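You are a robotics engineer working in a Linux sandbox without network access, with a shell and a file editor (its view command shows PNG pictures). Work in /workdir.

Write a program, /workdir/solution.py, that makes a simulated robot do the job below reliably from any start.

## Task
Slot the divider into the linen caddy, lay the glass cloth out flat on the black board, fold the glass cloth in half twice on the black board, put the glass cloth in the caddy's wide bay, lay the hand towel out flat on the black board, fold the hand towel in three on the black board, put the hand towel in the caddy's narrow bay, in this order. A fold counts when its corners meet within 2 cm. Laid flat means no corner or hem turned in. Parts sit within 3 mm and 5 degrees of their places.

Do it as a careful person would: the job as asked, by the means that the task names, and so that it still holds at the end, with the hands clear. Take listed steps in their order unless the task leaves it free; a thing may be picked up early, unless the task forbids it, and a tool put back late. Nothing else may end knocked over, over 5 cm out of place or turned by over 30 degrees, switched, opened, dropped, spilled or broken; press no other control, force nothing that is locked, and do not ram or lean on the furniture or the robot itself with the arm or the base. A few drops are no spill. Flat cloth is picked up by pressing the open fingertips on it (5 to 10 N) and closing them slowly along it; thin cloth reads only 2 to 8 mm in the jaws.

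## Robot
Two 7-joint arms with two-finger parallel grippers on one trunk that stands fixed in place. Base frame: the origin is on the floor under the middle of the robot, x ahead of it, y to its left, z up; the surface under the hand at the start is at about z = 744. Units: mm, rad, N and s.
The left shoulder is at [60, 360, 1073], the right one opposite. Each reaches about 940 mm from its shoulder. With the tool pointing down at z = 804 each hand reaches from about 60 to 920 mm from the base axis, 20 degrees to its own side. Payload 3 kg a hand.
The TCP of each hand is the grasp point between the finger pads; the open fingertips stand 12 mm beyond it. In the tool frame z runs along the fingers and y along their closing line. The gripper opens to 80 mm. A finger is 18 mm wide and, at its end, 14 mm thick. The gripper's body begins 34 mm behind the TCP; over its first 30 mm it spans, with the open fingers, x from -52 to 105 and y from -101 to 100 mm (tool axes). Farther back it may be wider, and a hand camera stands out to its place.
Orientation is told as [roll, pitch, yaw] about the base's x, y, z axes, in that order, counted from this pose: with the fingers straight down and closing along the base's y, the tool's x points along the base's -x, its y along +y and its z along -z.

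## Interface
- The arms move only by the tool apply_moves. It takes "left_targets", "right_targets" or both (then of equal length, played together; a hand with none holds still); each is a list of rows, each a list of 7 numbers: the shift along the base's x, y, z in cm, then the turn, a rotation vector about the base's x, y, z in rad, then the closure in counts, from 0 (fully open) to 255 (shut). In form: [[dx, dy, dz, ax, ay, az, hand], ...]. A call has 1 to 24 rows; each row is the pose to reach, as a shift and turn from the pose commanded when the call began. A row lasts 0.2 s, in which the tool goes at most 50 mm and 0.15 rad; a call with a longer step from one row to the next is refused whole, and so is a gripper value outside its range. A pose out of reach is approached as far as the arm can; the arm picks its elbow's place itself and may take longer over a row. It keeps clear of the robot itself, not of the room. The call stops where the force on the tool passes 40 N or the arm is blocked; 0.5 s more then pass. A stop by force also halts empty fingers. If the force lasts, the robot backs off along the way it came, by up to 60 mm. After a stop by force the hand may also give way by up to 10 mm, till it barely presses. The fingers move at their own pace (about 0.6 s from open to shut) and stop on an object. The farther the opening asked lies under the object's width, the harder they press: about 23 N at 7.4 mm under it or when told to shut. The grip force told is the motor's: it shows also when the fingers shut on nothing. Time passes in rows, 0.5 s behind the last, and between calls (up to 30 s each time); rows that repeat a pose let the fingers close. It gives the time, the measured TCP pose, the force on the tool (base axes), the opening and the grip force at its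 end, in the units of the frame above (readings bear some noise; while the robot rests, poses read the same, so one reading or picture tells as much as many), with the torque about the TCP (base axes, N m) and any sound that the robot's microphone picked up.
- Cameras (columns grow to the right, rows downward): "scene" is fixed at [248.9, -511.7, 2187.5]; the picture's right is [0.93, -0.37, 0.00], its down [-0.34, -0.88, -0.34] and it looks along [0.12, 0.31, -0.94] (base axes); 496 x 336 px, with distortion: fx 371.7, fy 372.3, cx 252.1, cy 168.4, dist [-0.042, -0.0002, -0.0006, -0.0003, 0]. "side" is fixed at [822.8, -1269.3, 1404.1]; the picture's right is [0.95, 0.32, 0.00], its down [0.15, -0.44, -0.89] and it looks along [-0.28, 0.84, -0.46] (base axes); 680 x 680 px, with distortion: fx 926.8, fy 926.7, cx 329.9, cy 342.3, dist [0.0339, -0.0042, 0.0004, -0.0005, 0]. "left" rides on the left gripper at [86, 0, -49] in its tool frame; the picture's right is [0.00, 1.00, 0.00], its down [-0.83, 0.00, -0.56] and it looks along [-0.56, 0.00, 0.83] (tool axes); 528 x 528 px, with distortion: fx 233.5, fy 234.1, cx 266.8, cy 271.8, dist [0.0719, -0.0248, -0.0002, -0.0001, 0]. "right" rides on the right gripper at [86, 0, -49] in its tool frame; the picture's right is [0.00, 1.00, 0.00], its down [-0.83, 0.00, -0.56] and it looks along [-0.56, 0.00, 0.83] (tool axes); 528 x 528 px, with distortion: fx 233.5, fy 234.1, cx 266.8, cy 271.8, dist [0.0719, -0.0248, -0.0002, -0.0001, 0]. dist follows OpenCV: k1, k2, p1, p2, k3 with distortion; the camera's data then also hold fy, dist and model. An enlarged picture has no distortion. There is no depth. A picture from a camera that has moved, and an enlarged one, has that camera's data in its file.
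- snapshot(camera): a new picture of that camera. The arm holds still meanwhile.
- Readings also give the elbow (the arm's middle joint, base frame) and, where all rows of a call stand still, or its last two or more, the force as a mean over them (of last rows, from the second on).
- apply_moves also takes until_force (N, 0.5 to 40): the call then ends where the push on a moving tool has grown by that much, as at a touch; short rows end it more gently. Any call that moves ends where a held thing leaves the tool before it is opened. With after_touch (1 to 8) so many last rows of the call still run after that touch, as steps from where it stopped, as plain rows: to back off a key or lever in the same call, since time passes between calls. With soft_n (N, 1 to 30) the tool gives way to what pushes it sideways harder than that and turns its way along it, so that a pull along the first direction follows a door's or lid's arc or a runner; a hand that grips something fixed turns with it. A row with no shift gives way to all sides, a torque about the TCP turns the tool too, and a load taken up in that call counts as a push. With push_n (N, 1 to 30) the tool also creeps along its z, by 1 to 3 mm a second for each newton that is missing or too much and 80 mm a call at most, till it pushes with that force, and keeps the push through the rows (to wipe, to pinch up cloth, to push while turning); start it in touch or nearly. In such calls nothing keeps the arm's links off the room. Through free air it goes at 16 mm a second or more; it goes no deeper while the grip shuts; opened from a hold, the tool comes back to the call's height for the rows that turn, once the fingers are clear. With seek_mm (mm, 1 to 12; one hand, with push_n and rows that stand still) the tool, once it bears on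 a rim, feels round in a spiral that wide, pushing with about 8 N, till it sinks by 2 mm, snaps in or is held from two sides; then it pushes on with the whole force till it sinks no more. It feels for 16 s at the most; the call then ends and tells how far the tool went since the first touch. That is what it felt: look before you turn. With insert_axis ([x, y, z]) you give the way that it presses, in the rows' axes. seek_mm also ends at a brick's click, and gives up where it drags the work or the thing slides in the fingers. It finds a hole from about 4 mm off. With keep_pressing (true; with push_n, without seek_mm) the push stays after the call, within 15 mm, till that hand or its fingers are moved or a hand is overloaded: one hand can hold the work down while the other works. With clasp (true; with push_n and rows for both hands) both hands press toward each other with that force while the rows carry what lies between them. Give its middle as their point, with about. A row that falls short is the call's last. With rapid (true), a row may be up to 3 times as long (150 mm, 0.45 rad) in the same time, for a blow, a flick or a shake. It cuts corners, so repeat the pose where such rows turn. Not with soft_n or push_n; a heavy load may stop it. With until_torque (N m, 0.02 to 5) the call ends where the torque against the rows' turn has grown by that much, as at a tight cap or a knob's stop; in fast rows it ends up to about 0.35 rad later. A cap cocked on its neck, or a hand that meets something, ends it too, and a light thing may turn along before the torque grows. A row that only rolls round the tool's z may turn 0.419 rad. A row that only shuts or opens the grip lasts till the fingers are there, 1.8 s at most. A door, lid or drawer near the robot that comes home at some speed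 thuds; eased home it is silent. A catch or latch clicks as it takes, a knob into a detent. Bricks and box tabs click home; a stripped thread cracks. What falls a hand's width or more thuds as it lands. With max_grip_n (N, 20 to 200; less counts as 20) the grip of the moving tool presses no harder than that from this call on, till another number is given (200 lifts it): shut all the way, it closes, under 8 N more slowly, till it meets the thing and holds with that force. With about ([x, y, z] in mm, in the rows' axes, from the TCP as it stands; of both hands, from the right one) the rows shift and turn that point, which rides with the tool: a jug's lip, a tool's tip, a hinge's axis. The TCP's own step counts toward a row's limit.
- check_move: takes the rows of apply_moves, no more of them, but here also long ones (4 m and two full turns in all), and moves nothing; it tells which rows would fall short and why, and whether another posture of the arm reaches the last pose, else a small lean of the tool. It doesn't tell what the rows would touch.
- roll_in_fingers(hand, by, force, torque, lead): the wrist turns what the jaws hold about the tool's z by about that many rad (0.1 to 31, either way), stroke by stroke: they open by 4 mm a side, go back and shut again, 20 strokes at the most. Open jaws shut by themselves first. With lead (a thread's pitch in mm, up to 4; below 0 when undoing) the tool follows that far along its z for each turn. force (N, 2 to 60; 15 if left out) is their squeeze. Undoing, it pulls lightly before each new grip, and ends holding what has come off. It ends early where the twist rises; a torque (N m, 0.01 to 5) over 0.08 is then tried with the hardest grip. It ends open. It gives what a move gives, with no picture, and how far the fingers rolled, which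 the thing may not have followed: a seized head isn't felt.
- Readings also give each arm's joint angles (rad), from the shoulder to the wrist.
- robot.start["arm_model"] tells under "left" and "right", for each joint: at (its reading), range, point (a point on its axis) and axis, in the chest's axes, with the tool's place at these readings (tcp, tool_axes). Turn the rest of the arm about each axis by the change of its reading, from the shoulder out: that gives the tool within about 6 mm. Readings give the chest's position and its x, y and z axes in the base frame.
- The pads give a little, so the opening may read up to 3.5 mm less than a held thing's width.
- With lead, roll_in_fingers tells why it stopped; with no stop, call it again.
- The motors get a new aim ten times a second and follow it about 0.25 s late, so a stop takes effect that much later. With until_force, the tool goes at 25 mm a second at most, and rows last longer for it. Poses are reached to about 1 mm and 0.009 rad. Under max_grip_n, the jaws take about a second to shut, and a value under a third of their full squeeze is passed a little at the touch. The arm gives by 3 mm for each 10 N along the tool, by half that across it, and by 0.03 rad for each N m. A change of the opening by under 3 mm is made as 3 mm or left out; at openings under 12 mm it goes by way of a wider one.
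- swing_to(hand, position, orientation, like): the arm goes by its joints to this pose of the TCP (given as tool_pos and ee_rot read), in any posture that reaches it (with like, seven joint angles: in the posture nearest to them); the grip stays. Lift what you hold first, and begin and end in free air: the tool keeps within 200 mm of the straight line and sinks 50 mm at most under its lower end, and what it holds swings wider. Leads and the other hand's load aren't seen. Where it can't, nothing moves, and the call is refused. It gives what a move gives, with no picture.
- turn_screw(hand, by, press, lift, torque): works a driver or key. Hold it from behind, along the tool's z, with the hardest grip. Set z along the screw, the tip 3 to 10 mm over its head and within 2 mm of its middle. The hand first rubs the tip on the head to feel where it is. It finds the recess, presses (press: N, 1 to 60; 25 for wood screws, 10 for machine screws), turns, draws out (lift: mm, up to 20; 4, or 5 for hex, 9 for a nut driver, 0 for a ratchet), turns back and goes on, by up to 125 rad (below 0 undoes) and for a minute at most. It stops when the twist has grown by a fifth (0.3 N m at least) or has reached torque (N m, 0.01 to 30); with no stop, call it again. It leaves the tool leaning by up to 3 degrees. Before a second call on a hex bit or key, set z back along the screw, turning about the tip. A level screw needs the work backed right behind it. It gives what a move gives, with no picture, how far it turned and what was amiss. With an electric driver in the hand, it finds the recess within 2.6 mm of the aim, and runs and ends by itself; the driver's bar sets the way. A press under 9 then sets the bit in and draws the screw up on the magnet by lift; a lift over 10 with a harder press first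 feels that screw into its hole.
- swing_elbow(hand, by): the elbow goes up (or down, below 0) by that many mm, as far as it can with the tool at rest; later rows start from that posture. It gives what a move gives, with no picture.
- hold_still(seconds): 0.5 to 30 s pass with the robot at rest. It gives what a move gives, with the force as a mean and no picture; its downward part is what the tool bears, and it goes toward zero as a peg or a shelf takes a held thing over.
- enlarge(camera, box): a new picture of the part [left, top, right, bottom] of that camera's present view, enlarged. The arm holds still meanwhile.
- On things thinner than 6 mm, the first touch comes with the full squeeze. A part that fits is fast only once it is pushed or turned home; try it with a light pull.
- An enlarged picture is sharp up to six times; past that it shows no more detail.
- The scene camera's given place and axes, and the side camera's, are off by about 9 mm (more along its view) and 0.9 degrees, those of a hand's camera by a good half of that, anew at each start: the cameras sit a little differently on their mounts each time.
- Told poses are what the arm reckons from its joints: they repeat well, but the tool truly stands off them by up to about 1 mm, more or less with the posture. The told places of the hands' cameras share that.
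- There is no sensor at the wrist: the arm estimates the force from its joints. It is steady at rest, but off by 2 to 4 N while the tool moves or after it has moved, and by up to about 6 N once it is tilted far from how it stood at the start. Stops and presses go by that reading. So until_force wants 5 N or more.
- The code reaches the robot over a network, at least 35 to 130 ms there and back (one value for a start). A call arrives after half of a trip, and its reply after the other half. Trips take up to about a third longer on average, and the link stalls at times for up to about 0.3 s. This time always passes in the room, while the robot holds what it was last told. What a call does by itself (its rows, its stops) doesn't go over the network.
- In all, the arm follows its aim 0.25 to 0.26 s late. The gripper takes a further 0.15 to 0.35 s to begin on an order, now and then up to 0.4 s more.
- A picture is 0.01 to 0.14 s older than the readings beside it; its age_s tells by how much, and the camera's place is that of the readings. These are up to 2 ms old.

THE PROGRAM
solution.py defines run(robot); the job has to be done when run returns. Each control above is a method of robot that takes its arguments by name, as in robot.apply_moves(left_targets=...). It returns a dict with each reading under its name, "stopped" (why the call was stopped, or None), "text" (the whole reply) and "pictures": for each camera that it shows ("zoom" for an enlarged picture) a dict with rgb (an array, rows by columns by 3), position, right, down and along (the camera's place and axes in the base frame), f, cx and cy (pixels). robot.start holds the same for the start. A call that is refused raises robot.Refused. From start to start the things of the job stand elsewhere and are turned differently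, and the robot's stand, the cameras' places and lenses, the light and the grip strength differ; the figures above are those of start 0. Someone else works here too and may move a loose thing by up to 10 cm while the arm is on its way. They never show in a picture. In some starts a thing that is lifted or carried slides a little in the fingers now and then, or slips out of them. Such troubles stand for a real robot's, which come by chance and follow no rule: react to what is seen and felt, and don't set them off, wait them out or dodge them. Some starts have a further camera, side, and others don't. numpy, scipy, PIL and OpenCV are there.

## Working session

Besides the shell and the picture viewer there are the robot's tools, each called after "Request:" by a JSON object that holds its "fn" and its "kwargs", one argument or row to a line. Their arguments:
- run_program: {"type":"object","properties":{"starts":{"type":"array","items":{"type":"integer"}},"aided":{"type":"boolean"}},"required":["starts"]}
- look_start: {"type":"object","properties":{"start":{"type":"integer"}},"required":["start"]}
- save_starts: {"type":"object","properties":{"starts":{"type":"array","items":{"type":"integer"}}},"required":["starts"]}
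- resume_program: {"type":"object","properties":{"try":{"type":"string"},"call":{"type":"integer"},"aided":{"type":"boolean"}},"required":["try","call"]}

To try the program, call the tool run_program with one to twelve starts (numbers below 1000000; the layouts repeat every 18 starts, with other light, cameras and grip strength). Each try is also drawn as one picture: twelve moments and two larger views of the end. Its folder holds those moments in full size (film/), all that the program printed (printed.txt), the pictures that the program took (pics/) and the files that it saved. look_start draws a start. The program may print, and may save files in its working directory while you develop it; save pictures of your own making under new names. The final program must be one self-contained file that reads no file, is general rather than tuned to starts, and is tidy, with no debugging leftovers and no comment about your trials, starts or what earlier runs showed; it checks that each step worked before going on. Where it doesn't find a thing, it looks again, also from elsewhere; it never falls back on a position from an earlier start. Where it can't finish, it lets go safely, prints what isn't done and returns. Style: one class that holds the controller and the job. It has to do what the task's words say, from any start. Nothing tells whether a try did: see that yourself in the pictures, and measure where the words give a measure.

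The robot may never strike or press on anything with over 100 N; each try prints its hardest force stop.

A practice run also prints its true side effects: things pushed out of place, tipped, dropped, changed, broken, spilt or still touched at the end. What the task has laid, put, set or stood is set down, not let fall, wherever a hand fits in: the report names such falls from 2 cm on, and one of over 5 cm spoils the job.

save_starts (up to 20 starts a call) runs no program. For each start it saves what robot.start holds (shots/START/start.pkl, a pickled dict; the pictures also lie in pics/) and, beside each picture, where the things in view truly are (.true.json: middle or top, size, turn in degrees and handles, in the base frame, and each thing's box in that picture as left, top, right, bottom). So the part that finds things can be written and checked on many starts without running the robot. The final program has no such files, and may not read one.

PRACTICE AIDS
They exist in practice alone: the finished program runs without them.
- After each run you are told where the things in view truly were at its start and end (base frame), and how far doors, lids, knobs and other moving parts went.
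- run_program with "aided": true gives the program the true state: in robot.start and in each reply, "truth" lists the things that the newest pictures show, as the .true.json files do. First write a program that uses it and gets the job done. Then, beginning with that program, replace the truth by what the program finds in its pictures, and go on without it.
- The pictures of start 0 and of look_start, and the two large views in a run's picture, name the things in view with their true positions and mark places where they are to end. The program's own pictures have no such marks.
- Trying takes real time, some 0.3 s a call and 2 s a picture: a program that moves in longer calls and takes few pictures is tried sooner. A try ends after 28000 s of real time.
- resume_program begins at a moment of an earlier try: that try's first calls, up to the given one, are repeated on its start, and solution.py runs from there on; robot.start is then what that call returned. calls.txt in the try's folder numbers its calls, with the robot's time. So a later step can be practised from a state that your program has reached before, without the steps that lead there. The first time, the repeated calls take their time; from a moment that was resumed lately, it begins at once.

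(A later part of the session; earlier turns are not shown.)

```bash
cd /workdir; cat src/f_spread.py
```

```text
    # ------------------------------------------------------------------ spreading

    def room(self, xy, overhang=25.0):
        """How far points are from the caddy, the other cloth and from hanging too far over the table's edge."""
        gaps = [overhang - self.table.outside(xy), self.caddy.outside(xy)]
        return np.min(gaps + [self.heap.outside(xy) - 30] if self.heap else gaps, axis=0)

    def strain(self, hand, xy):
        """How far points on the table lie outside the ring in which a hand works upright."""
        span = np.linalg.norm(xy - self.shoulder[hand][:2], axis=-1)
        return np.maximum(span - 760, 0) + np.maximum(305 - span, 0)

    def pair_strain(self, left, right):
        """The same for both hands at once, and how far each is in the way of the other's arm."""
        total = 0.0
        for hand, own, other in (("left", left, right), ("right", right, left)):
            arm = own - self.shoulder[hand][:2]
            wrist = own - 220 * arm / np.linalg.norm(arm, axis=-1, keepdims=True)
            total += self.strain(hand, own) + 0.5 * np.maximum(190 - np.linalg.norm(other - wrist, axis=-1), 0)
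        return total

    def plan_place(self, depth, width, final):
        """Where to lay a sheet: its first side leads away from the robot, and each hand reaches its two corners.

        A final place has to be on the board; at any other, one of the sheet's ends should suit both hands.
        """
        ticks = np.linspace(-1, 1, 41) * (100 if final else 200)
        middles = self.board.world(np.stack(np.meshgrid(ticks, ticks), -1).reshape(-1, 1, 2))
        best = None
        for turned in np.arange(-14, 17) * 0.05:
            sheet = Frame(np.zeros(2), self.board.yaw + turned, np.array([depth, width]))
            corners = middles + sheet.corners()
            grips = middles + sheet._replace(size=sheet.size - (16, 2 * HEM_INSET)).corners()
            rim = np.concatenate([corners, (corners + np.roll(corners, 1, axis=1)) / 2], axis=1)
            overhang = self.board.outside(corners)
            room = np.concatenate([self.room(rim), self.room(corners[:, ::3] - 60 * sheet.axes[0], np.inf) + 30], axis=1)
            strain = np.concatenate([self.strain("right", grips[:, :2]), self.strain("left", grips[:, 2:])], axis=1)
            cost = ((strain ** 2).sum(axis=1) / 80 + 0.3 * np.maximum(60 - room, 0).max(axis=1)
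                    + 0.03 * np.linalg.norm(middles[:, 0] - self.board.middle, axis=1))
            if final:
                cost += (0.02 * np.maximum(overhang + 35, 0) ** 2 + 10 * np.maximum(overhang + 18, 0)).sum(axis=1)
                cost += 30 * abs(turned - 0.05) + 3 * np.maximum(np.abs(self.board.local(corners[:, ::3])[..., 1]) - 175, 0).sum(axis=1)
            else:
                cost += 0.002 * (np.maximum(overhang + 25, 0) ** 2).sum(axis=1) + 2 * np.maximum(50 - room, 0).sum(axis=1)
                cost += np.min([self.pair_strain(grips[:, a], grips[:, a ^ 1]) for a in range(4)], axis=0) + 8 * abs(turned)
            if best is None or cost.min() < best[0]:
                best = cost.min(), sheet._replace(middle=middles[np.argmin(cost), 0])
        return best[1]

    def plan_trail(self, hand, length):
        """Where one hand starts and ends drawing the cloth out, so that each end comes to lie by one hand."""
        ticks = np.arange(-300, 301, 20.0)
        middles = self.board.world(np.stack(np.meshgrid(ticks, ticks), -1).reshape(-1, 1, 2))
        best = None
        for turned in np.arange(0, 8) * 0.1:
            way = SIDE[hand] * normal_of(heading(self.board.yaw + turned))
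            line = middles + np.linspace(-length / 2, length / 2, 7)[:, None] * way
            start = line[:, 0] - 70 * way
            cost = (self.strain(hand, line[:, -1]) + self.strain(OTHER[hand], line[:, 0])
                    + 3 * np.maximum(np.linalg.norm(start - self.shoulder[hand][:2], axis=1) - 840, 0)
                    + np.maximum(150 - self.room(line), 0).sum(axis=1) / 2 + np.maximum(50 - self.room(start), 0)
                    + 0.2 * np.linalg.norm(middles[:, 0] - self.board.middle, axis=1) + 20 * turned)
            k = np.argmin(cost)
            if best is None or cost[k] < best[0]:
                best = cost[k], start[k], line[k, -1]
        return best[1:]

    def set_down(self, hands, away=(0.0, 0.0)):
        """Let go; what still hangs from the hands is first taken over the board and lowered onto it."""
        if any(self.holds(h) and self.tcp(h)[2] > BOARD_Z + 80 for h in hands):
            shift = at_height(self.board.middle - np.mean([self.tcp(h)[:2] for h in hands], axis=0), 0.0)
            self.move([{h: Pose(self.tcp(h) + shift) for h in hands},
                       {h: Pose(at_height(self.tcp(h) + shift, RIM_Z - 10)) for h in hands}], 35.0)
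        self.let_go(hands, away)

    def trail(self, cloth, hand):
        """Lift the cloth by the tip that a hand holds and draw it out, so that a corner trails; returns where to."""
        length = np.hypot(cloth.long, cloth.short) - 20
        start, end = self.plan_trail(hand, length)
        top, pose = BOARD_Z + length + 20, self.pose(hand)
        twist = np.clip(pose.yaw - self.bearing(hand, pose.at), -1.2, 1.2)
        points = [at_height(0.8 * pose.at[:2] + 0.2 * start, top - 100), at_height(start, top), at_height(start, top - 40),
                  at_height(end + 0.15 * (start - end), BOARD_Z + 70), at_height(end, BOARD_Z + 22)]
        self.move([{hand: Pose(at, self.bearing(hand, at) + twist)} for at in points], 42.0)
        self.set_down([hand], 15 * unit(end - start))
        return end + unit(start - end) * length / 2

    def fetch(self, cloth, outline):
        """Take a cloth out of the caddy by the part that is farthest from its edges and the walls; returns where to."""
        hand, ring = self.hand_for(self.caddy.middle), outline.points.astype(np.float32)
        spots = [bay.world(np.array(share) * (bay.size / 2 - (75, 25))) for bay in map(self.bay, (GLASS_CLOTH, HAND_TOWEL))
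                 for share in product(np.linspace(-1, 1, 7), repeat=2)]
        nips = {hand: Nip(max(spots, key=lambda xy: cv2.pointPolygonTest(ring, xy.tolist(), True)), self.caddy.axes[0], 70.0)}
        for _, poses in sorted(self.pinch_stances(nips, 10.0), key=lambda option: option[0])[:1]:
            if not self.travel(self.over(nips, poses, 90)) and self.pinch(nips, poses, 40.0, 160 * UP):
                return self.trail(cloth, hand)
        return outline.middle

    def clear_heap(self):
        """Slide the waiting cloth to the left if it lies on the board; True if so."""
        overlap = self.board.size[1] / 2 - self.board.local(self.heap.world(self.heap.size / 2 * ROUND))[:, 1].min()
        if overlap > 25:
            start = self.heap._replace(yaw=self.bearing("left", self.heap.middle))
            self.slide(start, start._replace(middle=start.middle + (overlap + 90) * self.board.axes[1]), 12.0)
        return overlap > 25

    def plan_single(self, cloth, outline, tips):
        """How one hand best takes the tip that is likeliest a corner: the tip, its nip and the pose."""
        options = [((0.4 + tip.square + 0.5 * (tip.angle < 1.3) + 0.003 * np.linalg.norm(tip.at - outline.middle))
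                    * np.exp(-0.3 * tip.misses - 0.25 * cost - 0.03 * abs(poses[hand].yaw - self.bearing(hand, tip.at))
                             - 0.002 * self.strain(hand, self.board.middle)), [tip], {hand: nip}, poses)
                   for tip in tips for nip in self.nips(cloth, outline, tip) for hand in HANDS
                   for cost, poses in self.pinch_stances({hand: nip}, cloth.layer)]
        if not options:
            raise Trouble("no part of the %s can be pinched" % cloth.name)
        return max(options, key=lambda option: option[0])[1:]

    def held_stance(self, points, yaws):
        """A stance for hands that hold cloth, with yaws as near to the wanted ones as the wrists allow."""
        twists = {h: SIDE[h] * (yaws[h] - self.bearing(h, points[h])) for h in points}
        return self.stance(points, {h: yaws[h] + SIDE[h] * (np.clip(twists[h], YAW_RANGE[0] + 0.05, YAW_RANGE[1] - 0.05) - twists[h])
                                    for h in points})

    def plan_hang(self, poses, stretch, place, low):
        """The stages from two pinches up till the cloth hangs free, those that lay it on a place, and their cost.

        It is laid along the place's first side, and dragged a little as it touches, which turns its lowest hem out.
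        The fingertips end so low over the board.
        """
        first = {h: fingertips(poses[h])[:2] for h in HANDS}
        centre, across = (first["left"] + first["right"]) / 2, first["left"] - first["right"]
        swing = wrap(wrap(place.yaw, np.pi) + np.pi / 2 - angle_of(across))
        drop, end = place.size[0] - HEM_LIP, place.size[0] / 2 - HEM_LIP

        def stage(middle, z, share=1.0):
            half = (np.linalg.norm(across) + share * stretch) / 2 * heading(angle_of(across) + share * swing)
            return self.held_stance({h: at_height(middle + SIDE[h] * half, BOARD_Z + z) for h in HANDS},
                                    {h: poses[h].yaw + share * swing for h in HANDS})

        for drag in (100.0, 75.0, 50.0, 30.0, 10.0):
            touch = end - drop - drag - 10
            start = place.world([(touch - 25, side * place.size[1] / 2) for side in (1, -1)])
            if (start[:, 0].min() > 215 and all(np.linalg.norm(xy - self.shoulder[h][:2]) > 240 for h, xy in product(HANDS, start))
                    and stage(start.mean(axis=0), drop + 30) and stage(place.world((touch, 0)), drop)):
                break
        up = [stage(centre + share * (start.mean(axis=0) - centre), rise * (drop + 30), share)
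              for share, rise in ((0.0, 0.25), (0.15, 0.65), (0.4, 0.9), (0.7, 1.0), (1.0, 1.0))]
        down = [stage(place.world((x, 0)), z)
                for x, z in ((touch, drop), (touch + 45 + drag, drop - 45), (end - 40, low + 28), (end, low))]
        if not all(up + down):
            return None, None, np.inf
        wrung = max(abs(poses[h].yaw + swing - last[h].yaw) for h in HANDS for last in down)
        return up, down, 1.5 * wrung + 0.3 * abs(swing) + (100 - drag) / 200

    def plan_pair(self, cloth, outline, tips, length, place):
        """How to hang the cloth by two tips that are at most a length apart, and lay it on a place; or None."""
        choices = []
        for left, right in (tips, tips[::-1]):
            across = unit(left.at - right.at)
            if abs(wrap(angle_of(across) - np.pi / 2)) < 2.0:
                choices += [({"left": a, "right": b}, across) for a in self.nips(cloth, outline, left, -across)
                            for b in self.nips(cloth, outline, right, across)]
        slack = np.clip(length - np.linalg.norm(tips[0].at - tips[1].at), 0, 15)
        best, oblong = None, outline.is_oblong(cloth)
        for nips, across in sorted(choices, key=lambda choice: sum(nip.cost for nip in choice[0].values())):
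            if best and sum(nip.cost for nip in nips.values()) > best.cost - 0.3:
                break
            gathered = sum(0.3 * nip.opening * abs(nip.closing @ across) for nip in nips.values())
            ahead = (outline.middle - tips[0].at) @ normal_of(across) < 0
            lays = [(place, ahead or not oblong)] + [(place.facing(place.yaw + np.pi), False)] * int(ahead and oblong)
            for (cost, poses), (lay, flips) in product(self.pinch_stances(nips, cloth.layer), lays):
                cost += self.flipcost * (flips and oblong) + max(60 - self.arm_gap(poses), 0) / 40
                if best is None or cost < best.cost:
                    up, down, awkward = self.plan_hang(poses, slack - gathered, lay, (HEM_FOOT if flips else 4) + 0.7 * cloth.layer)
                    if up and (best is None or cost + awkward < best.cost):
                        best = Hang(cost + awkward, tips, nips, poses, up, down, lay, flips)
        return best

    def hang_out(self, cloth, plan):
        """Lift the cloth by what the two hands hold and lay it down; returns where it is then."""
        self.move(plan.up)
        if all(map(self.holds, HANDS)):
            self.dbg("taut")
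            self.move(plan.down, 34.0)
        holding = [h for h in HANDS if self.holds(h)]
        if len(holding) == 1 and self.tcp(holding[0])[2] > TRAVEL_Z:
            self.move([{OTHER[holding[0]]: self.rest_pose(OTHER[holding[0]])}])
            return self.trail(cloth, holding[0])
        way, again = plan.place.axes[0], min(count_near(self.held, tip.at) for tip in plan.tips)
        self.held = list(plan.place.corners()[1:3]) * (1 + again)
        where = (self.tcp("left") + self.tcp("right"))[:2] / 2 - 0.45 * plan.place.size[0] * way
        self.log("laid", plan.place, [(self.width(h), np.linalg.norm(self.pose(h).lean)) for h in HANDS])
        if self.tcp("left")[2] > RIM_Z or not plan.flips:
            self.set_down(HANDS)
        elif all(abs(self.axes(h)[:2, 1] @ way) > 0.7 for h in HANDS):
            self.lay_hem(way, (12.0, 4.0), 19.0, (33.0, 12.0))
        else:
            self.move([self.shifted(HANDS, at_height(10 * way, -10))])
            self.set_down(HANDS, 12 * way)
        return where if holding else None

    def flat_corners(self, cloth, outline):
        """The cloth's corners if it lies flat with all its corners and hems out, else None."""
        corners, blunt = outline.corners(self.board.yaw)
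        sides = side_lengths(corners)
        errors = sides - np.roll([cloth.long, cloth.short] * 2, int(sides[0] < sides[1]))
        skew = np.linalg.norm(corners[0] - corners[2]) - np.linalg.norm(corners[1] - corners[3])
        self.log("flat?", errors, skew, blunt, outline.strays(corners), outline.area / cloth.long / cloth.short, self.board.outside(outline.points).max())
        if (-16 < errors.min() and errors.max() < 18 and abs(skew) < 20 and blunt < 7 and outline.strays(corners) < 18
                and outline.area > 0.95 * cloth.long * cloth.short):
            return corners
        return None

    def likely_hems(self, cloth, outline, tips):
        """Pairs of tips that a whole, uncovered hem seems to join: (likelihood, the two tips, the hem's length)."""
        oblong = outline.is_oblong(cloth)

        def corner_like(tip):
            least = 0.6 if tip.angle < 1.4 else 0.35 if tip.angle < 1.8 else 0.25 if oblong else 0.08
            return (least + (1 - least) * tip.square) * np.exp(-0.3 * tip.misses)

        for one, two in combinations(tips, 2):
            for length in (cloth.short, cloth.long):
                error = np.linalg.norm(one.at - two.at) - length
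                leeway = 20 if error > 0 else 14 + 24 * (2 - one.square - two.square)
                odds = corner_like(one) * corner_like(two) * np.exp(-(error / leeway) ** 2)
                if odds > 0.02:
                    shown = trace_edge(outline.view, one.at, two.at, BOARD_Z + cloth.layer, 8)[1]
                    odds *= np.exp(-np.sum(~shown) / 6)
                    if odds > (0.02 if oblong else 0.1):
                        yield odds, (one, two), length

    def best_hang(self, cloth, outline, pairs):
        """The most promising way to hang the cloth, of pairs as likely_hems gives them; or None."""
        places, best = {}, (0.0, None)
        for odds, tips, length in sorted(pairs, key=lambda pair: -pair[0]):
            if odds > best[0]:
                if length not in places:
                    places[length] = self.plan_place(cloth.long if length == cloth.short else cloth.short, min(length, cloth.long + 50),
                                                     length == cloth.short)
                plan = self.plan_pair(cloth, outline, tips, length, places[length])
                self.log("option", odds, [t.at for t in tips], length, plan and plan.cost)
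                if plan and odds * np.exp(-0.15 * plan.cost) > best[0]:
                    best = odds * np.exp(-0.15 * plan.cost), plan
        return best[1]

    def spread(self, cloth, near=None):
        """Lay a cloth out flat on the board, where it can be folded; returns its outline and the first fold.

        A heap is drawn out by one tip and then stretched between its two ends, which bares a hem. Hung by the
        corners of a bare hem, the cloth falls open; the last time, that is a short hem.
        """
        shunned, trailed, most_open, stalled = [], False, 0.0, 0
        for attempt in range(self.tries):
            outline = self.find_cloth(cloth, near)
            if self.heap and attempt % 3 == 0 and self.clear_heap():
                continue
            corners = self.flat_corners(cloth, outline)
            tips = [tip._replace(misses=count_near(shunned, tip.at)) for tip in outline.tips(outline.is_oblong(cloth))
                    if self.caddy.outside(tip.at) > 15]
            if not tips or self.caddy.outside(outline.middle) < 0:
                near, trailed, most_open = self.fetch(cloth, outline), True, 0.0
                continue
            self.dbg("look", outline=outline.points, tips=[(t.at, unit(t.edges[0] + t.edges[1]), t.square) for t in tips], cloth=cloth.name)
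            if corners is not None and self.board.outside(outline.points).max() < 0:
                plan = self.plan_fold(cloth, np.roll(corners, np.argmax(side_lengths(corners)), axis=0), 2)
                self.log("first fold", plan and plan.cost)
                if plan:
                    return outline, plan
            share = outline.area / (cloth.long * cloth.short)
            stalled = 0 if share > min(1.05 * most_open, 0.8) else stalled + 1
            most_open = max(most_open, share)
            stale, lengthy = (0.35, 0.15) if outline.is_oblong(cloth) else (0.5, 0.5)
            pairs = [(odds * lengthy ** (length == cloth.long) * stale ** sum(count_near(self.held, tip.at) for tip in pair), pair, length)
                     for odds, pair, length in self.likely_hems(cloth, outline, tips) if stalled < 2]
            if trailed:
                ends = sorted(combinations(tips, 2), key=lambda p: -np.linalg.norm(p[0].at - p[1].at) - 25 * (p[0].square + p[1].square))
                pairs += [(odds, pair, np.hypot(cloth.long, cloth.short)) for odds, pair in zip((0.2, 0.12), ends)]
            hang = self.best_hang(cloth, outline, pairs)
            tried, nips, poses = hang[1:4] if hang else self.plan_single(cloth, outline, tips)
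            self.dbg("pair", nips={h: tuple(n) for h, n in nips.items()})
            if self.travel(self.over(nips, poses, 70)) or not self.pinch(nips, poses, 4.0 if share > 0.7 else 9.0,
                                                                         (30 if hang else 100) * UP):
                shunned, near = shunned + [tip.at for tip in tried], outline.middle
            elif hang:
                shunned, near, trailed = [], self.hang_out(cloth, hang), False
            else:
                shunned, self.held, near, trailed, most_open = [], [], self.trail(cloth, *nips), True, 0.0
        raise Trouble("the %s would not lie flat" % cloth.name)
```

```bash
cd /workdir; cat src/h_stow.py src/dev.py src/b2_cloth.py; cat exp/e21.py exp/e31.py exp/ctx.py; cat ctx.py
```

```text
    # ------------------------------------------------------------------ stowing

    def bay(self, cloth):
        """The floor of the wide bay for the glass cloth, of the narrow one for the towel."""
        side = np.sign(self.slot) * (-1 if cloth is GLASS_CLOTH else 1)
        inner = CADDY_SIZE / 2 - CADDY_WALL
        near, far = self.slot + side * DIVIDER_SIZE[1] / 2, side * inner[1]
        return Frame(self.caddy.world((0, (near + far) / 2)), self.caddy.yaw, np.array([2 * inner[0], abs(far - near)]))

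    def laying_stages(self, hand, cloth, length, way, yaw):
        """The stages that lay a hanging packet along its bay, in about a direction; None if they are out of reach."""
        bay = self.bay(cloth).facing(angle_of(way))
        yaw, drop = yaw + wrap(bay.yaw - angle_of(way)), length - RIDGE + 10
        end = min(length / 2, bay.size[0] / 2 - 39)
        foot, low = end - drop - 10, cloth.layers * cloth.layer
        path = (foot, drop + 90), (foot, drop + 8), (foot + 55, drop - 25), (end - 20, low + 28), (end, low)
        stages = [self.stance({hand: at_height(bay.world((x, 0)), CADDY_FLOOR_Z + z)}, {hand: yaw}) for x, z in path]
        return stages if all(stages) else None

    def plan_carry(self, cloth, packet, bite=RIDGE):
        """How to take a folded cloth by an end that has only hems and lay it in its bay; None if it can't be done."""
        hand, length, options = self.hand_for(self.caddy.middle), packet.size[0], []
        thickness = 0.7 * cloth.layers * cloth.layer
        for held in [packet] + [packet.facing(packet.yaw + np.pi)] * (cloth is HAND_TOWEL):
            nips = {hand: Nip.at_edge(held.world((length / 2, 0)), -held.axes[0], bite, thickness + 1, 8.0)}
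            for cost, poses in self.pinch_stances(nips, thickness):
                up = [self.stance({hand: at_height(held.world((x, 0)), z)}, {hand: poses[hand].yaw}) for x, z in
                      ((length / 2 - 17, BOARD_Z + 10), (length / 2 - 87, BOARD_Z + 110), (-0.25 * length, RIM_Z + length - 20))]
                for way, laps in product(np.outer((1, -1), self.caddy.axes[0]), (-1, 0, 1)):
                    swing = wrap(angle_of(way) - held.yaw) + 2 * np.pi * laps
                    down = abs(swing) < 4 and all(up) and self.laying_stages(hand, cloth, length, way, poses[hand].yaw + swing)
                    if down:
                        leans = sum(np.linalg.norm(stage[hand].lean) for stage in up + down + down[-1:] * 3)
                        options.append(Carry(cost + 0.15 * abs(swing) + leans / 2, held, nips, poses, up, way, poses[hand].yaw + swing))
        return min(options, key=lambda plan: plan.cost, default=None)

    def take_packet(self, cloth, plan):
        """Pinch up a packet's end and lift it; False, with the packet lying as before, if too little is held."""
        (hand,), out = plan.nips, plan.packet.axes[0]
        if not self.pinch(plan.nips, plan.poses, 7.0, at_height(-16 * out, 50)):
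            return False
        self.dbg("peeled", w=self.width(hand))
        if self.width(hand) > 0.5 * cloth.layers * cloth.layer:
            return True
        self.move(plan.up[:1], 20.0)
        self.open_ridge(hand, out)
        return False

    def open_ridge(self, hand, way):
        """Let go of a ridge at a packet's end: the finger at the hems stays, and the other draws the cloth back flat."""
        self.grip([hand], [0.0] * 3, push_n=3.0)
        pose, width = self.pose(hand), self.width(hand)
        self.dbg("carry", z=fingertips(pose)[2], f=self.force(hand))
        stages = [{hand: pose._replace(at=pose.at - at_height(gap / 2 * way, 0.5), opening=min(width + gap, 80.0))}
                  for gap in np.linspace(10, RIDGE, 7)]
        self.move(stages[:1] * 2)
        self.move(stages[1:])
        self.dbg("carry", z=fingertips(pose)[2], f=self.force(hand))
        self.move([self.shifted([hand], 100 * UP)])

    def lay_packet(self, cloth, plan):
        """Carry the packet over its bay, follow the caddy if that has been moved, and lay the packet down."""
        (hand,), length = plan.nips, plan.packet.size[0]
        stages = self.laying_stages(hand, cloth, length, plan.way, plan.yaw)
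        self.move(plan.up[1:], 30.0)
        for _ in range(3):
            self.move(stages[:1], 30.0)
            if not self.holds(hand):
                raise Trouble("the %s has slipped" % cloth.name)
            view = self.picture(hand)
            caddy, support = fit_box(view, self.caddy, (110.0, 40.0, 10.0, 4.0), CADDY_LOOKS)
            self.dbg("carry", w=self.width(hand), shift=caddy.middle - self.caddy.middle, support=support.tolist())
            if support.max(axis=1).min() < 8 or np.abs(caddy.corners() - self.caddy.corners()).max() < 9:
                break
            self.caddy = caddy
            stages = self.laying_stages(hand, cloth, length, plan.way, plan.yaw) or stages
        self.go(stages[1:], 20.0)
        self.open_ridge(hand, plan.way)

    def check_stowed(self, cloth, packet):
        """Make sure that the packet lies within its bay and has kept its shape."""
        self.find_caddy()
        bay = self.bay(cloth)
        outline = Outline.find(self.look_along(self.hand_for(bay.middle), bay), cloth, self.table, self.caddy, cloth.layers)
        self.dbg("stowed", over=outline and bay.outside(outline.points).max(), size=outline and Frame.around(outline.points, bay.yaw).size, was=packet.size, area=outline and outline.area / packet.size.prod())
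        if outline is None or bay.outside(outline.points).max() > 16 or not 0.85 < outline.area / packet.size.prod() < 1.2:
            raise Trouble("the %s doesn't lie folded in its bay" % cloth.name)

    def stow(self, cloth, packet):
        """Put a folded cloth into its bay; how much of its end is taken changes from one try to the next."""
        size = packet.size
        for attempt, more in enumerate((2, 10, 6) * 3):
            self.find_caddy()
            outline, corners = self.measure(cloth, packet._replace(size=size).facing(packet.yaw + np.pi / 2), cloth.layers)
            packet = Frame.through(corners).facing(packet.yaw)
            plan = self.plan_carry(cloth, packet, RIDGE + more)
            if plan is None or self.board.outside(corners).max() > -5:
                toward = self.board.world(np.clip(self.board.local(self.caddy.middle), (0, -60), 60))
                packet = self.shove(cloth, packet, cloth.layers, toward, lambda goal: self.plan_carry(cloth, goal))
            elif self.approach(cloth, outline, plan, attempt % 3 < 2) and self.take_packet(cloth, plan):
                self.lay_packet(cloth, plan)
                return self.check_stowed(cloth, packet)
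        raise Trouble("the folded %s can't be taken up whole" % cloth.name)

import time, pickle, traceback, json
SX=[565.0,598.6,427.3,406.1,672.8,473.4,507.5,462.2,483.9,519.6,600.4,652.7,624.2,567.9,403.9,617.8,408.6,547.0]
np.set_printoptions(precision=1,suppress=True,linewidth=200)
CAP=[1e9]
class Spy:
    def __init__(s,robot):
        s.r=robot;s.start=robot.start;s.Refused=robot.Refused;s.truth={};s.n=0;s.t0=time.time();s.t=robot.start.get('time_s',0);s.f=open('log.txt','w');s.g=open('texts.txt','w');s.last=robot.start;s.note(robot.start)
    def note(s,o):
        for x in o.get('truth') or []: s.truth[x['name']]=x
        if 'time_s' in o: s.t=o['time_s'];s.last=o
    def log(s,*a): print('[%d %.0f|%.0f]'%(s.n,s.t,time.time()-s.t0),*a,file=s.f,flush=True)
    def __getattr__(s,name):
        def call(**kw):
            if time.time()-s.t0>CAP[0]: raise TimeoutError
            o=getattr(s.r,name)(**kw);s.n+=1;s.note(o)
            print('#',s.n,name,{k:(v if 'targets' not in k else (len(v),np.round(v[-1],2).tolist())) for k,v in kw.items()},'\n',o['text'],file=s.g,flush=True)
            for n in('glass cloth','hand towel'):
                if n in s.truth: print('T',n,s.truth[n]['own_corners'],file=s.g,flush=True)
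            if o.get('stopped'): s.log('STOPPED',o['stopped'])
            for c,p in (o.get('pictures') or {}).items():
                q=dict(p);q['rgb']=cv2.imencode('.png',p['rgb'][:,:,::-1])[1]
                pickle.dump(dict(pic=q,cam=kw.get('camera'),truth=s.truth,state={k:v for k,v in s.last.items() if k not in('pictures','truth','text','arm_model')},extra=s.extra()),open('p%04d.pkl'%s.n,'wb'))
            return o
        return call
class Dev(LinenJob):
    def __init__(s,robot):
        spy=Spy(robot);spy.extra=lambda:{k:(tuple(v) if isinstance(v,tuple) else v) for k,v in vars(s).items() if k in('mount','board','caddy','table','slot','tint','heap')}
        if 'arm_model' not in robot.start:
            spy.start=dict(robot.hold_still(seconds=.5));spy.note(spy.start);spy.start['arm_model']={h:{'point':[[60,360*SIDE[h],0]]} for h in HANDS}
        super().__init__(spy);s.log=spy.log;s.T=spy.truth
        s.k=int(np.argmin(np.abs(np.array(SX)-spy.start['left_tool_pos'][0])))
    fine=False;flipcost=.8;more=1.;tries=7;rounds=3;leeway=40;cur='glass cloth';sidepics=()
    def dbg(s,tag,**kw):
        if tag in('tilted','opened','stroked'):
            if not s.fine:return
            s.robot.snapshot(camera='left')
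        t=s.T.get(s.cur)
        s.log('DBG',tag,{k:(round(v,2) if isinstance(v,float) else v) for k,v in kw.items() if k not in('outline','tips','nips','cloth','corners')},*( (np.array(t['own_corners']).astype(int).tolist(),t['lies_open']) if t else ()))
        pickle.dump(dict(tag=tag,n=s.robot.n,truth=t,**kw),open('d%04d_%s.pkl'%(s.robot.n,tag.replace(' ','_')),'wb'))
        if tag in s.sidepics:
            hs=[h for h in HANDS if s.opening[h]==0] or HANDS;c=np.mean([s.tcp(h) for h in hs],0)
            s.zoom(c-[0,0,(c[2]-BOARD_Z)/4],max(130,.6*(c[2]-BOARD_Z),np.linalg.norm(s.tcp(hs[0])-c)+50))
    def put_away(s,c,d): s.cur=c.name;return super().put_away(c,d)
    def restore(s):
        for k,v in CTX.items():
            if isinstance(v,tuple): v=Frame(np.array(v[0]),v[1],np.array(v[2]))
            elif isinstance(v,dict): v={a:np.array(b) for a,b in v.items()}
            setattr(s,k,v)
        s.tint=s.tint or {c:np.ones(3) for c in('left','right','scene')};s.slot=s.slot or 23.
        for h in HANDS:
            s.opening[h]=0. if s.width(h)<16 else s.width(h)
    def zoom(s,at,r=110,cam='side'):
        try:
            if not hasattr(s,'sv'): s.sv=View(s.robot.snapshot(camera=cam)['pictures'][cam])
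            s.enlarged(cam,s.sv,np.array([at[:2],at[:2]]),np.array([at[2]-r*.6,at[2]+r*.3]),r)
        except Exception: pass
    def jaws(s,hs=HANDS,r=95):
        for h in hs: s.robot.enlarge(camera=h,box=[264-r,375-r,264+r,375+r])
    def own(s,n): return np.array(s.T[n]['own_corners'])
def run(robot):
    j=Exp(robot)
    try: j.main()
    except Exception: j.log('EXC',traceback.format_exc())
    j.log('END')
def _see(s,tag,pic=True):
    if not pic: s.robot.snapshot(camera='scene')
    else:
        hs=s.watch;c=np.mean([s.tcp(h) for h in hs],0);s.zoom(at_height(c,min(c[2],790)),70 if len(hs)==1 else np.linalg.norm(s.tcp(hs[0])-c)+30)
    s.dbg('see',what=tag,at=[fingertips(s.pose(h)).round() for h in HANDS])
Dev.see=_see;Dev.watch=HANDS

def prism_mask(view, frame, low, high):
    """The pixels that a box with this footprint covers."""
    rim = np.vstack([points for _, _, points, _ in frame_sides(frame, 15.0, 0.0)])
    pixels = np.vstack([view.pixels(rim, z) for z in (low, high)])
    hull = cv2.convexHull(np.clip(pixels, -20000, 20000).round().astype(np.int32))
    return cv2.fillConvexPoly(np.zeros(view.size[::-1], np.uint8), hull, 1) > 0


def cloth_likeness(rgb, cloth):
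    """For each pixel, above 0 where it has the cloth's colours; the table's green is taken to read 100."""
    red, green, blue = np.moveaxis(rgb, -1, 0)
    if cloth is HAND_TOWEL:
        return (blue - np.maximum(red, green)) / (blue + 12) - 0.2
    scarlet = (red - green - 2 * np.abs(green - blue)) / (red + 12)
    pale = np.minimum((red + green) / 200 - 0.92, 3 * (0.24 - np.ptp(rgb, axis=-1) / (rgb.max(axis=-1) + 1)))
    pale = np.minimum(pale, 3 * (0.12 - greenness(rgb)))
    return np.maximum(np.maximum(scarlet - 0.25, pale), np.minimum(red / 100 - 0.9, scarlet))


def cloth_shade(rgb, cloth):
    """A shade that drops sharply from the cloth to the board, in light and in shadow."""
    if cloth is HAND_TOWEL:
        return 1.5 * cloth_likeness(rgb, cloth)
    return np.log(rgb[..., 0] + 8) + 0.6 * np.maximum(redness(rgb) - 0.1, 0)


def hem_seen(view, cloth, board, expected, outward, lines, reach=90.0):
    """How far beyond a point the cloth's outermost edge lies, on those of some lines beside it that show one."""
    ticks = np.arange(-reach, reach + 1)
    grid = expected[:2] + ticks[:, None, None] * outward + lines
    colours = cv2.blur(view.colours(grid, expected[2]), (3, 2))
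    seen = view.shows(grid, expected[2]) & (board.outside(grid) < 18)
    shade = cloth_shade(colours, cloth)
    inner, outer = np.minimum(shade[2:-6], shade[:-8]), np.maximum(shade[6:-2], shade[8:])
    edges = (inner > np.maximum(outer + 0.17, 0)) & seen[:-8] & seen[8:] & seen[len(seen) // 2] & ~is_green(colours[:-8])
    return [ticks[np.flatnonzero(line)[-1] + 2] for line in edges.T if line.any()]


def corner_seen(view, cloth, board, expected, ways):
    """How far a corner of the cloth lies from a point, in the two directions that lead out of the cloth; nan if unseen."""
    def edge(outward, along, lines):
        found = hem_seen(view, cloth, board, expected, outward, np.outer(lines, along))
        return np.median(found) if len(found) > 5 else np.nan

    ahead = edge(*ways, np.arange(-50.0, 0.0))
    return np.array([ahead, np.nan if np.isnan(ahead) else edge(*ways[::-1], ahead + np.arange(-20.0, -4.0))])


def trace_edge(view, start, end, z, slack):
    """Follow the plainest edge that leads from within slack of one place to within slack of another.

    Returns its points, 3 mm apart, and for each whether an edge shows there.
    """
    along = unit(end - start)
    runs, offsets = np.arange(0, np.linalg.norm(end - start)), np.arange(-45.0, 46.0)
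    grid = start + runs[:, None, None] * along + offsets[:, None] * normal_of(along)
    slope = np.abs(ndimage.gaussian_filter(np.log(view.colours(grid, z)[..., 2] + 8), (2.0, 1.0), order=(0, 1)))[::3]
    cost = -np.minimum(slope / 0.03, 1) - 0.3 * np.minimum(slope / 0.2, 1)
    cost[[0, -1]] += 1000 * (np.abs(offsets) > slack)
    total, steps = cost[0], []
    for row in cost[1:]:
        options = np.stack([np.r_[np.inf, total[:-1]] + 0.12, total, np.r_[total[1:], np.inf] + 0.12])
        steps.append(options.argmin(axis=0) - 1)
        total = options.min(axis=0) + row
    path = [int(np.argmin(total))]
    for step in steps[::-1]:
        path.append(path[-1] + step[path[-1]])
    cells = np.arange(len(path)), path[::-1]
    return grid[::3][cells], slope[cells] > 0.018


class Outline:
    """The outline of a lying cloth, anticlockwise in steps of 1 mm."""

    def __init__(self, view, pixels, z, whole):
        points = view.on_level(pixels, z)
        area = cv2.contourArea(points.astype(np.float32), oriented=True)
        loop = np.vstack([points, points[:1]])[::1 if area > 0 else -1]
        run = np.concatenate([[0], np.cumsum(np.linalg.norm(np.diff(loop, axis=0), axis=1))])
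        self.points = np.stack([np.interp(np.arange(0, run[-1]), run, loop[:, k]) for k in (0, 1)], -1)
        self.view, self.z, self.area, self.whole = view, z, abs(area), whole
        moments = cv2.moments(self.points.astype(np.float32))
        self.middle = np.array([moments["m10"], moments["m01"]]) / moments["m00"]

    @staticmethod
    def find(view, cloth, table, caddy, layers=1):
        """The cloth's outline on the table or in the caddy; None if the view doesn't show it."""
        likeness = cloth_likeness(cv2.GaussianBlur(view.rgb, (0, 0), 0.7), cloth)
        allowed = prism_mask(view, table._replace(size=table.size - 10), TABLE_Z, TABLE_Z)
        likeness -= 0.18 * (cloth is GLASS_CLOTH) * prism_mask(view, caddy._replace(size=caddy.size + 10), TABLE_Z, RIM_Z)
        height, width = allowed.shape
        last_row = min(view.centre[1] + view.last_row * view.focal[1], height)
        allowed[int(last_row):] = False
        likeness = cv2.resize(np.where(allowed, likeness, -0.3).astype(np.float32), None, fx=2, fy=2)
        mask = largest(opened(ndimage.binary_fill_holes(closed(opened(likeness > 0, 1), 3)), 2))
        if mask.sum() < 300:
            return None
        contour = max(cv2.findContours(mask.astype(np.uint8), cv2.RETR_EXTERNAL, cv2.CHAIN_APPROX_NONE)[0], key=len)
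        pixels = ndimage.gaussian_filter1d(contour[:, 0] / 2 - 0.25, 1.5, axis=0, mode="wrap")
        whole = bool(np.all((pixels > 2) & (pixels < (width - 3, last_row - 3))))
        outline = Outline(view, pixels, BOARD_Z + 0.85 * loft(cloth, layers), whole)
        return outline if outline.area > 5000 else None

    def is_oblong(self, cloth):
        return self.area > 0.74 * cloth.long * cloth.short

    def edges_shown(self, view, cloth):
        """For each point of the outline that is in another view, whether the cloth ends near it there too."""
        along = np.roll(self.points, -8, axis=0) - np.roll(self.points, 8, axis=0)
        grid = self.points[:, None] + np.array([[0.7], [-0.7]]) * normal_of(along.T).T[:, None]
        colours = cv2.blur(view.colours(grid, self.z), (1, 9))
        inner, outer = cloth_shade(colours, cloth).T
        return ((inner > outer + 0.17) & ~is_green(colours[:, 0]))[view.shows(grid, self.z).all(axis=1)]

    def edge(self, index, way, length):
        """The line that fits the outline on one side of a point: a point, its direction, the worst misfit."""
        part = self.points[(index + way * np.arange(length // 5, length)) % len(self.points)]
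        middle = part.mean(axis=0)
        along = np.linalg.svd(part - middle, full_matrices=False)[2][0]
        along = along * np.sign(along @ (part[-1] - part[0]))
        return middle, along, float(np.abs((part - middle) @ normal_of(along)).max())

    def wedge(self, index, length):
        """The wedge of two lines at a point: its apex, directions, angle and how far the outline falls short of it."""
        (first, one, rough_one), (second, two, rough_two) = self.edge(index, -1, length), self.edge(index, 1, length)
        angle = float(np.arccos(np.clip(one @ two, -1, 1)))
        if not 0.7 < angle < 2.3:
            return self.points[index], (one, two), angle, np.inf
        apex = first + one * np.linalg.solve(np.array([one, -two]).T, second - first)[0]
        return apex, (one, two), angle, max(np.linalg.norm(self.points - apex, axis=1).min(), 1.5 * rough_one, 1.5 * rough_two)

    def tips(self, oblong):
        """The outline's points; an open corner is square, between straight hems, and but in an oblong outline sharp."""
        def bend(span):
            back, ahead = self.points - np.roll(self.points, span, 0), np.roll(self.points, -span, 0) - self.points
            return wrap(np.arctan2(*ahead.T[::-1]) - np.arctan2(*back.T[::-1]))

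        sharp = bend(6) + bend(14) + bend(30)
        tips = []
        for index in np.flatnonzero((sharp == ndimage.maximum_filter1d(sharp, 51, mode="wrap")) & (sharp > 1.8)):
            apex, edges, angle, blunt = self.wedge(index, 28)
            wide = [unit(self.points[(index + way * 50) % len(self.points)] - self.points[index]) for way in (-1, 1)]
            spread = float(np.arccos(np.clip(wide[0] @ wide[1], -1, 1)))
            square = float(np.exp(-((angle - np.pi / 2) / 0.3) ** 2 - ((spread - np.pi / 2) / 0.3) ** 2
                                  - (max(blunt - 1.8, 0) / 1.5) ** 2))
            tips.append(Tip(apex, edges, spread, square) if square > 0.4 else Tip(self.points[index], wide, spread, square))
            apex, edges, angle, blunt = self.wedge(index, 90)
            if oblong and square <= 0.4 and blunt < 18 and abs(angle - np.pi / 2) < 0.4:
                tips[-1] = Tip(apex, edges, angle, 0.8 - blunt / 50, max(np.linalg.norm(self.points - apex, axis=1).min() - 3, 0))
        return tips

    def span(self, xy, way, reach=60):
        """From where to where the cloth extends along a line through a point in it, over a finger's width."""
        offsets = self.points - xy
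        along = (offsets @ way)[(np.abs(offsets @ normal_of(way)) < 10) & (np.abs(offsets @ way) < reach)]
        if (along < 0).sum() < 16 or (along > 0).sum() < 16:
            return -reach, reach
        return along.min(), along.max()

    def corners(self, yaw):
        """The four corners of a roughly oblong cloth, in the order of a Frame's, and how blunt the worst is."""
        frame = Frame.around(self.points, yaw)
        corners, worst = [], 0.0
        for way in Frame(np.zeros(2), frame.yaw, np.ones(2)).corners():
            index = int(np.argmax(self.points @ way))
            apex = self.wedge(index, 55)[0]
            blunt = np.linalg.norm(self.points - apex, axis=1).min()
            corners.append(apex if blunt < 25 else self.points[index])
            worst = max(worst, blunt)
        return np.array(corners), float(worst)

    def strays(self, corners):
        """How far the outline strays from the straight lines between corners."""
        ring = corners.astype(np.float32)
        return max(abs(cv2.pointPolygonTest(ring, (float(x), float(y)), True)) for x, y in self.points[::4])


def side_lengths(corners):
    return np.linalg.norm(np.roll(corners, -1, axis=0) - corners, axis=1)
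VAR=0
CAP[0]=4500
class Exp(Dev):
    sidepics=();tries=9;rounds=2;leeway=80
    def main(s):
        s.work()
VAR=28
DOUBLE_BITE=VAR
class Exp(Dev):
    sidepics=("fold down",);tries=1;rounds=1;leeway=80;fine=False
    def shove(s,*a): return None
    def take_corners(s,c,p):
        r=super().take_corners(c,p)
        if r: s.jaws()
        return r
    def let_go(s,hands,away=(0.,0.),opening=60.):
        if opening>70:
            s.jaws();s.grip(hands,[30]);s.jaws(r=130);s.dbg('open30')
        super().let_go(hands,away,opening)
    def main(s):
        s.restore();c=GLASS_CLOTH;s.cur=c.name
        o=s.find_cloth(c,s.board.middle,380.,2);P=Frame.around(o.points);P=P.facing(P.yaw+np.pi/2*np.argmin(P.size))
        if P.local(s.own(c.name).mean(0))[0]<0:P=P.facing(P.yaw+np.pi)
        fc=s.find_cloth;s.find_cloth=lambda *a:(setattr(s,'find_cloth',fc),o)[1]
        p=s.fold_again(c,P._replace(size=np.array([215.,312.])))
        s.measure(c,p.facing(p.yaw+np.pi/2),c.layers)

CTX={'mount': {'left': [-4.454154776575511, 1.113399934510272, -5.548193125912338, 0.0001893073617764824, -0.009430642025849492, 0.004651852948319278], 'right': [-1.7666394926674749, -1.5921309976419884, -3.702478217871513, 0.006355798281519385, 0.008313088342392147, 0.00966787645472343]}, 'tint': {'left': [0.9198932647705078, 1.0249015092849731, 1.0669924020767212], 'right': [0.9349568486213684, 1.0216766595840454, 1.0508079528808594], 'scene': [0.9772564768791199, 1.0047972202301025, 1.018847107887268]}, 'table': ([742.4754363914017, -87.616240889668], -0.0005011265112882428, [699.8215942382812, 1397.2689208984375]), 'board': ([673.8860511637298, -22.841322004799878], -0.0005011265112882428, [519.5260443119607, 440.33288023650965]), 'caddy': ([578.1527159468611, -455.724570018494], 0.0021678120666368617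, [306.0, 374.0]), 'slot': 23.0, 'heap': ([584.0, 359.0], 0.0, [200.0, 230.0])}
# ctx.py run call : calibration of an earlier run as a literal for resumed experiments
import sys,glob,pickle,numpy as np
fs=[f for f in sorted(glob.glob('runs/%s/p*.pkl'%sys.argv[1])) if int(f[-8:-4])<=int(sys.argv[2])]
e=pickle.load(open(fs[-1],'rb'))['extra']
def L(v):
    if isinstance(v,dict):return {k:L(x) for k,x in v.items()}
    if isinstance(v,tuple):return tuple(L(x) for x in v)
    return np.asarray(v).tolist() if v is not None else None
open('exp/ctx.py','w').write('\nCTX=%r\n'%L(e));print(list(e))
```

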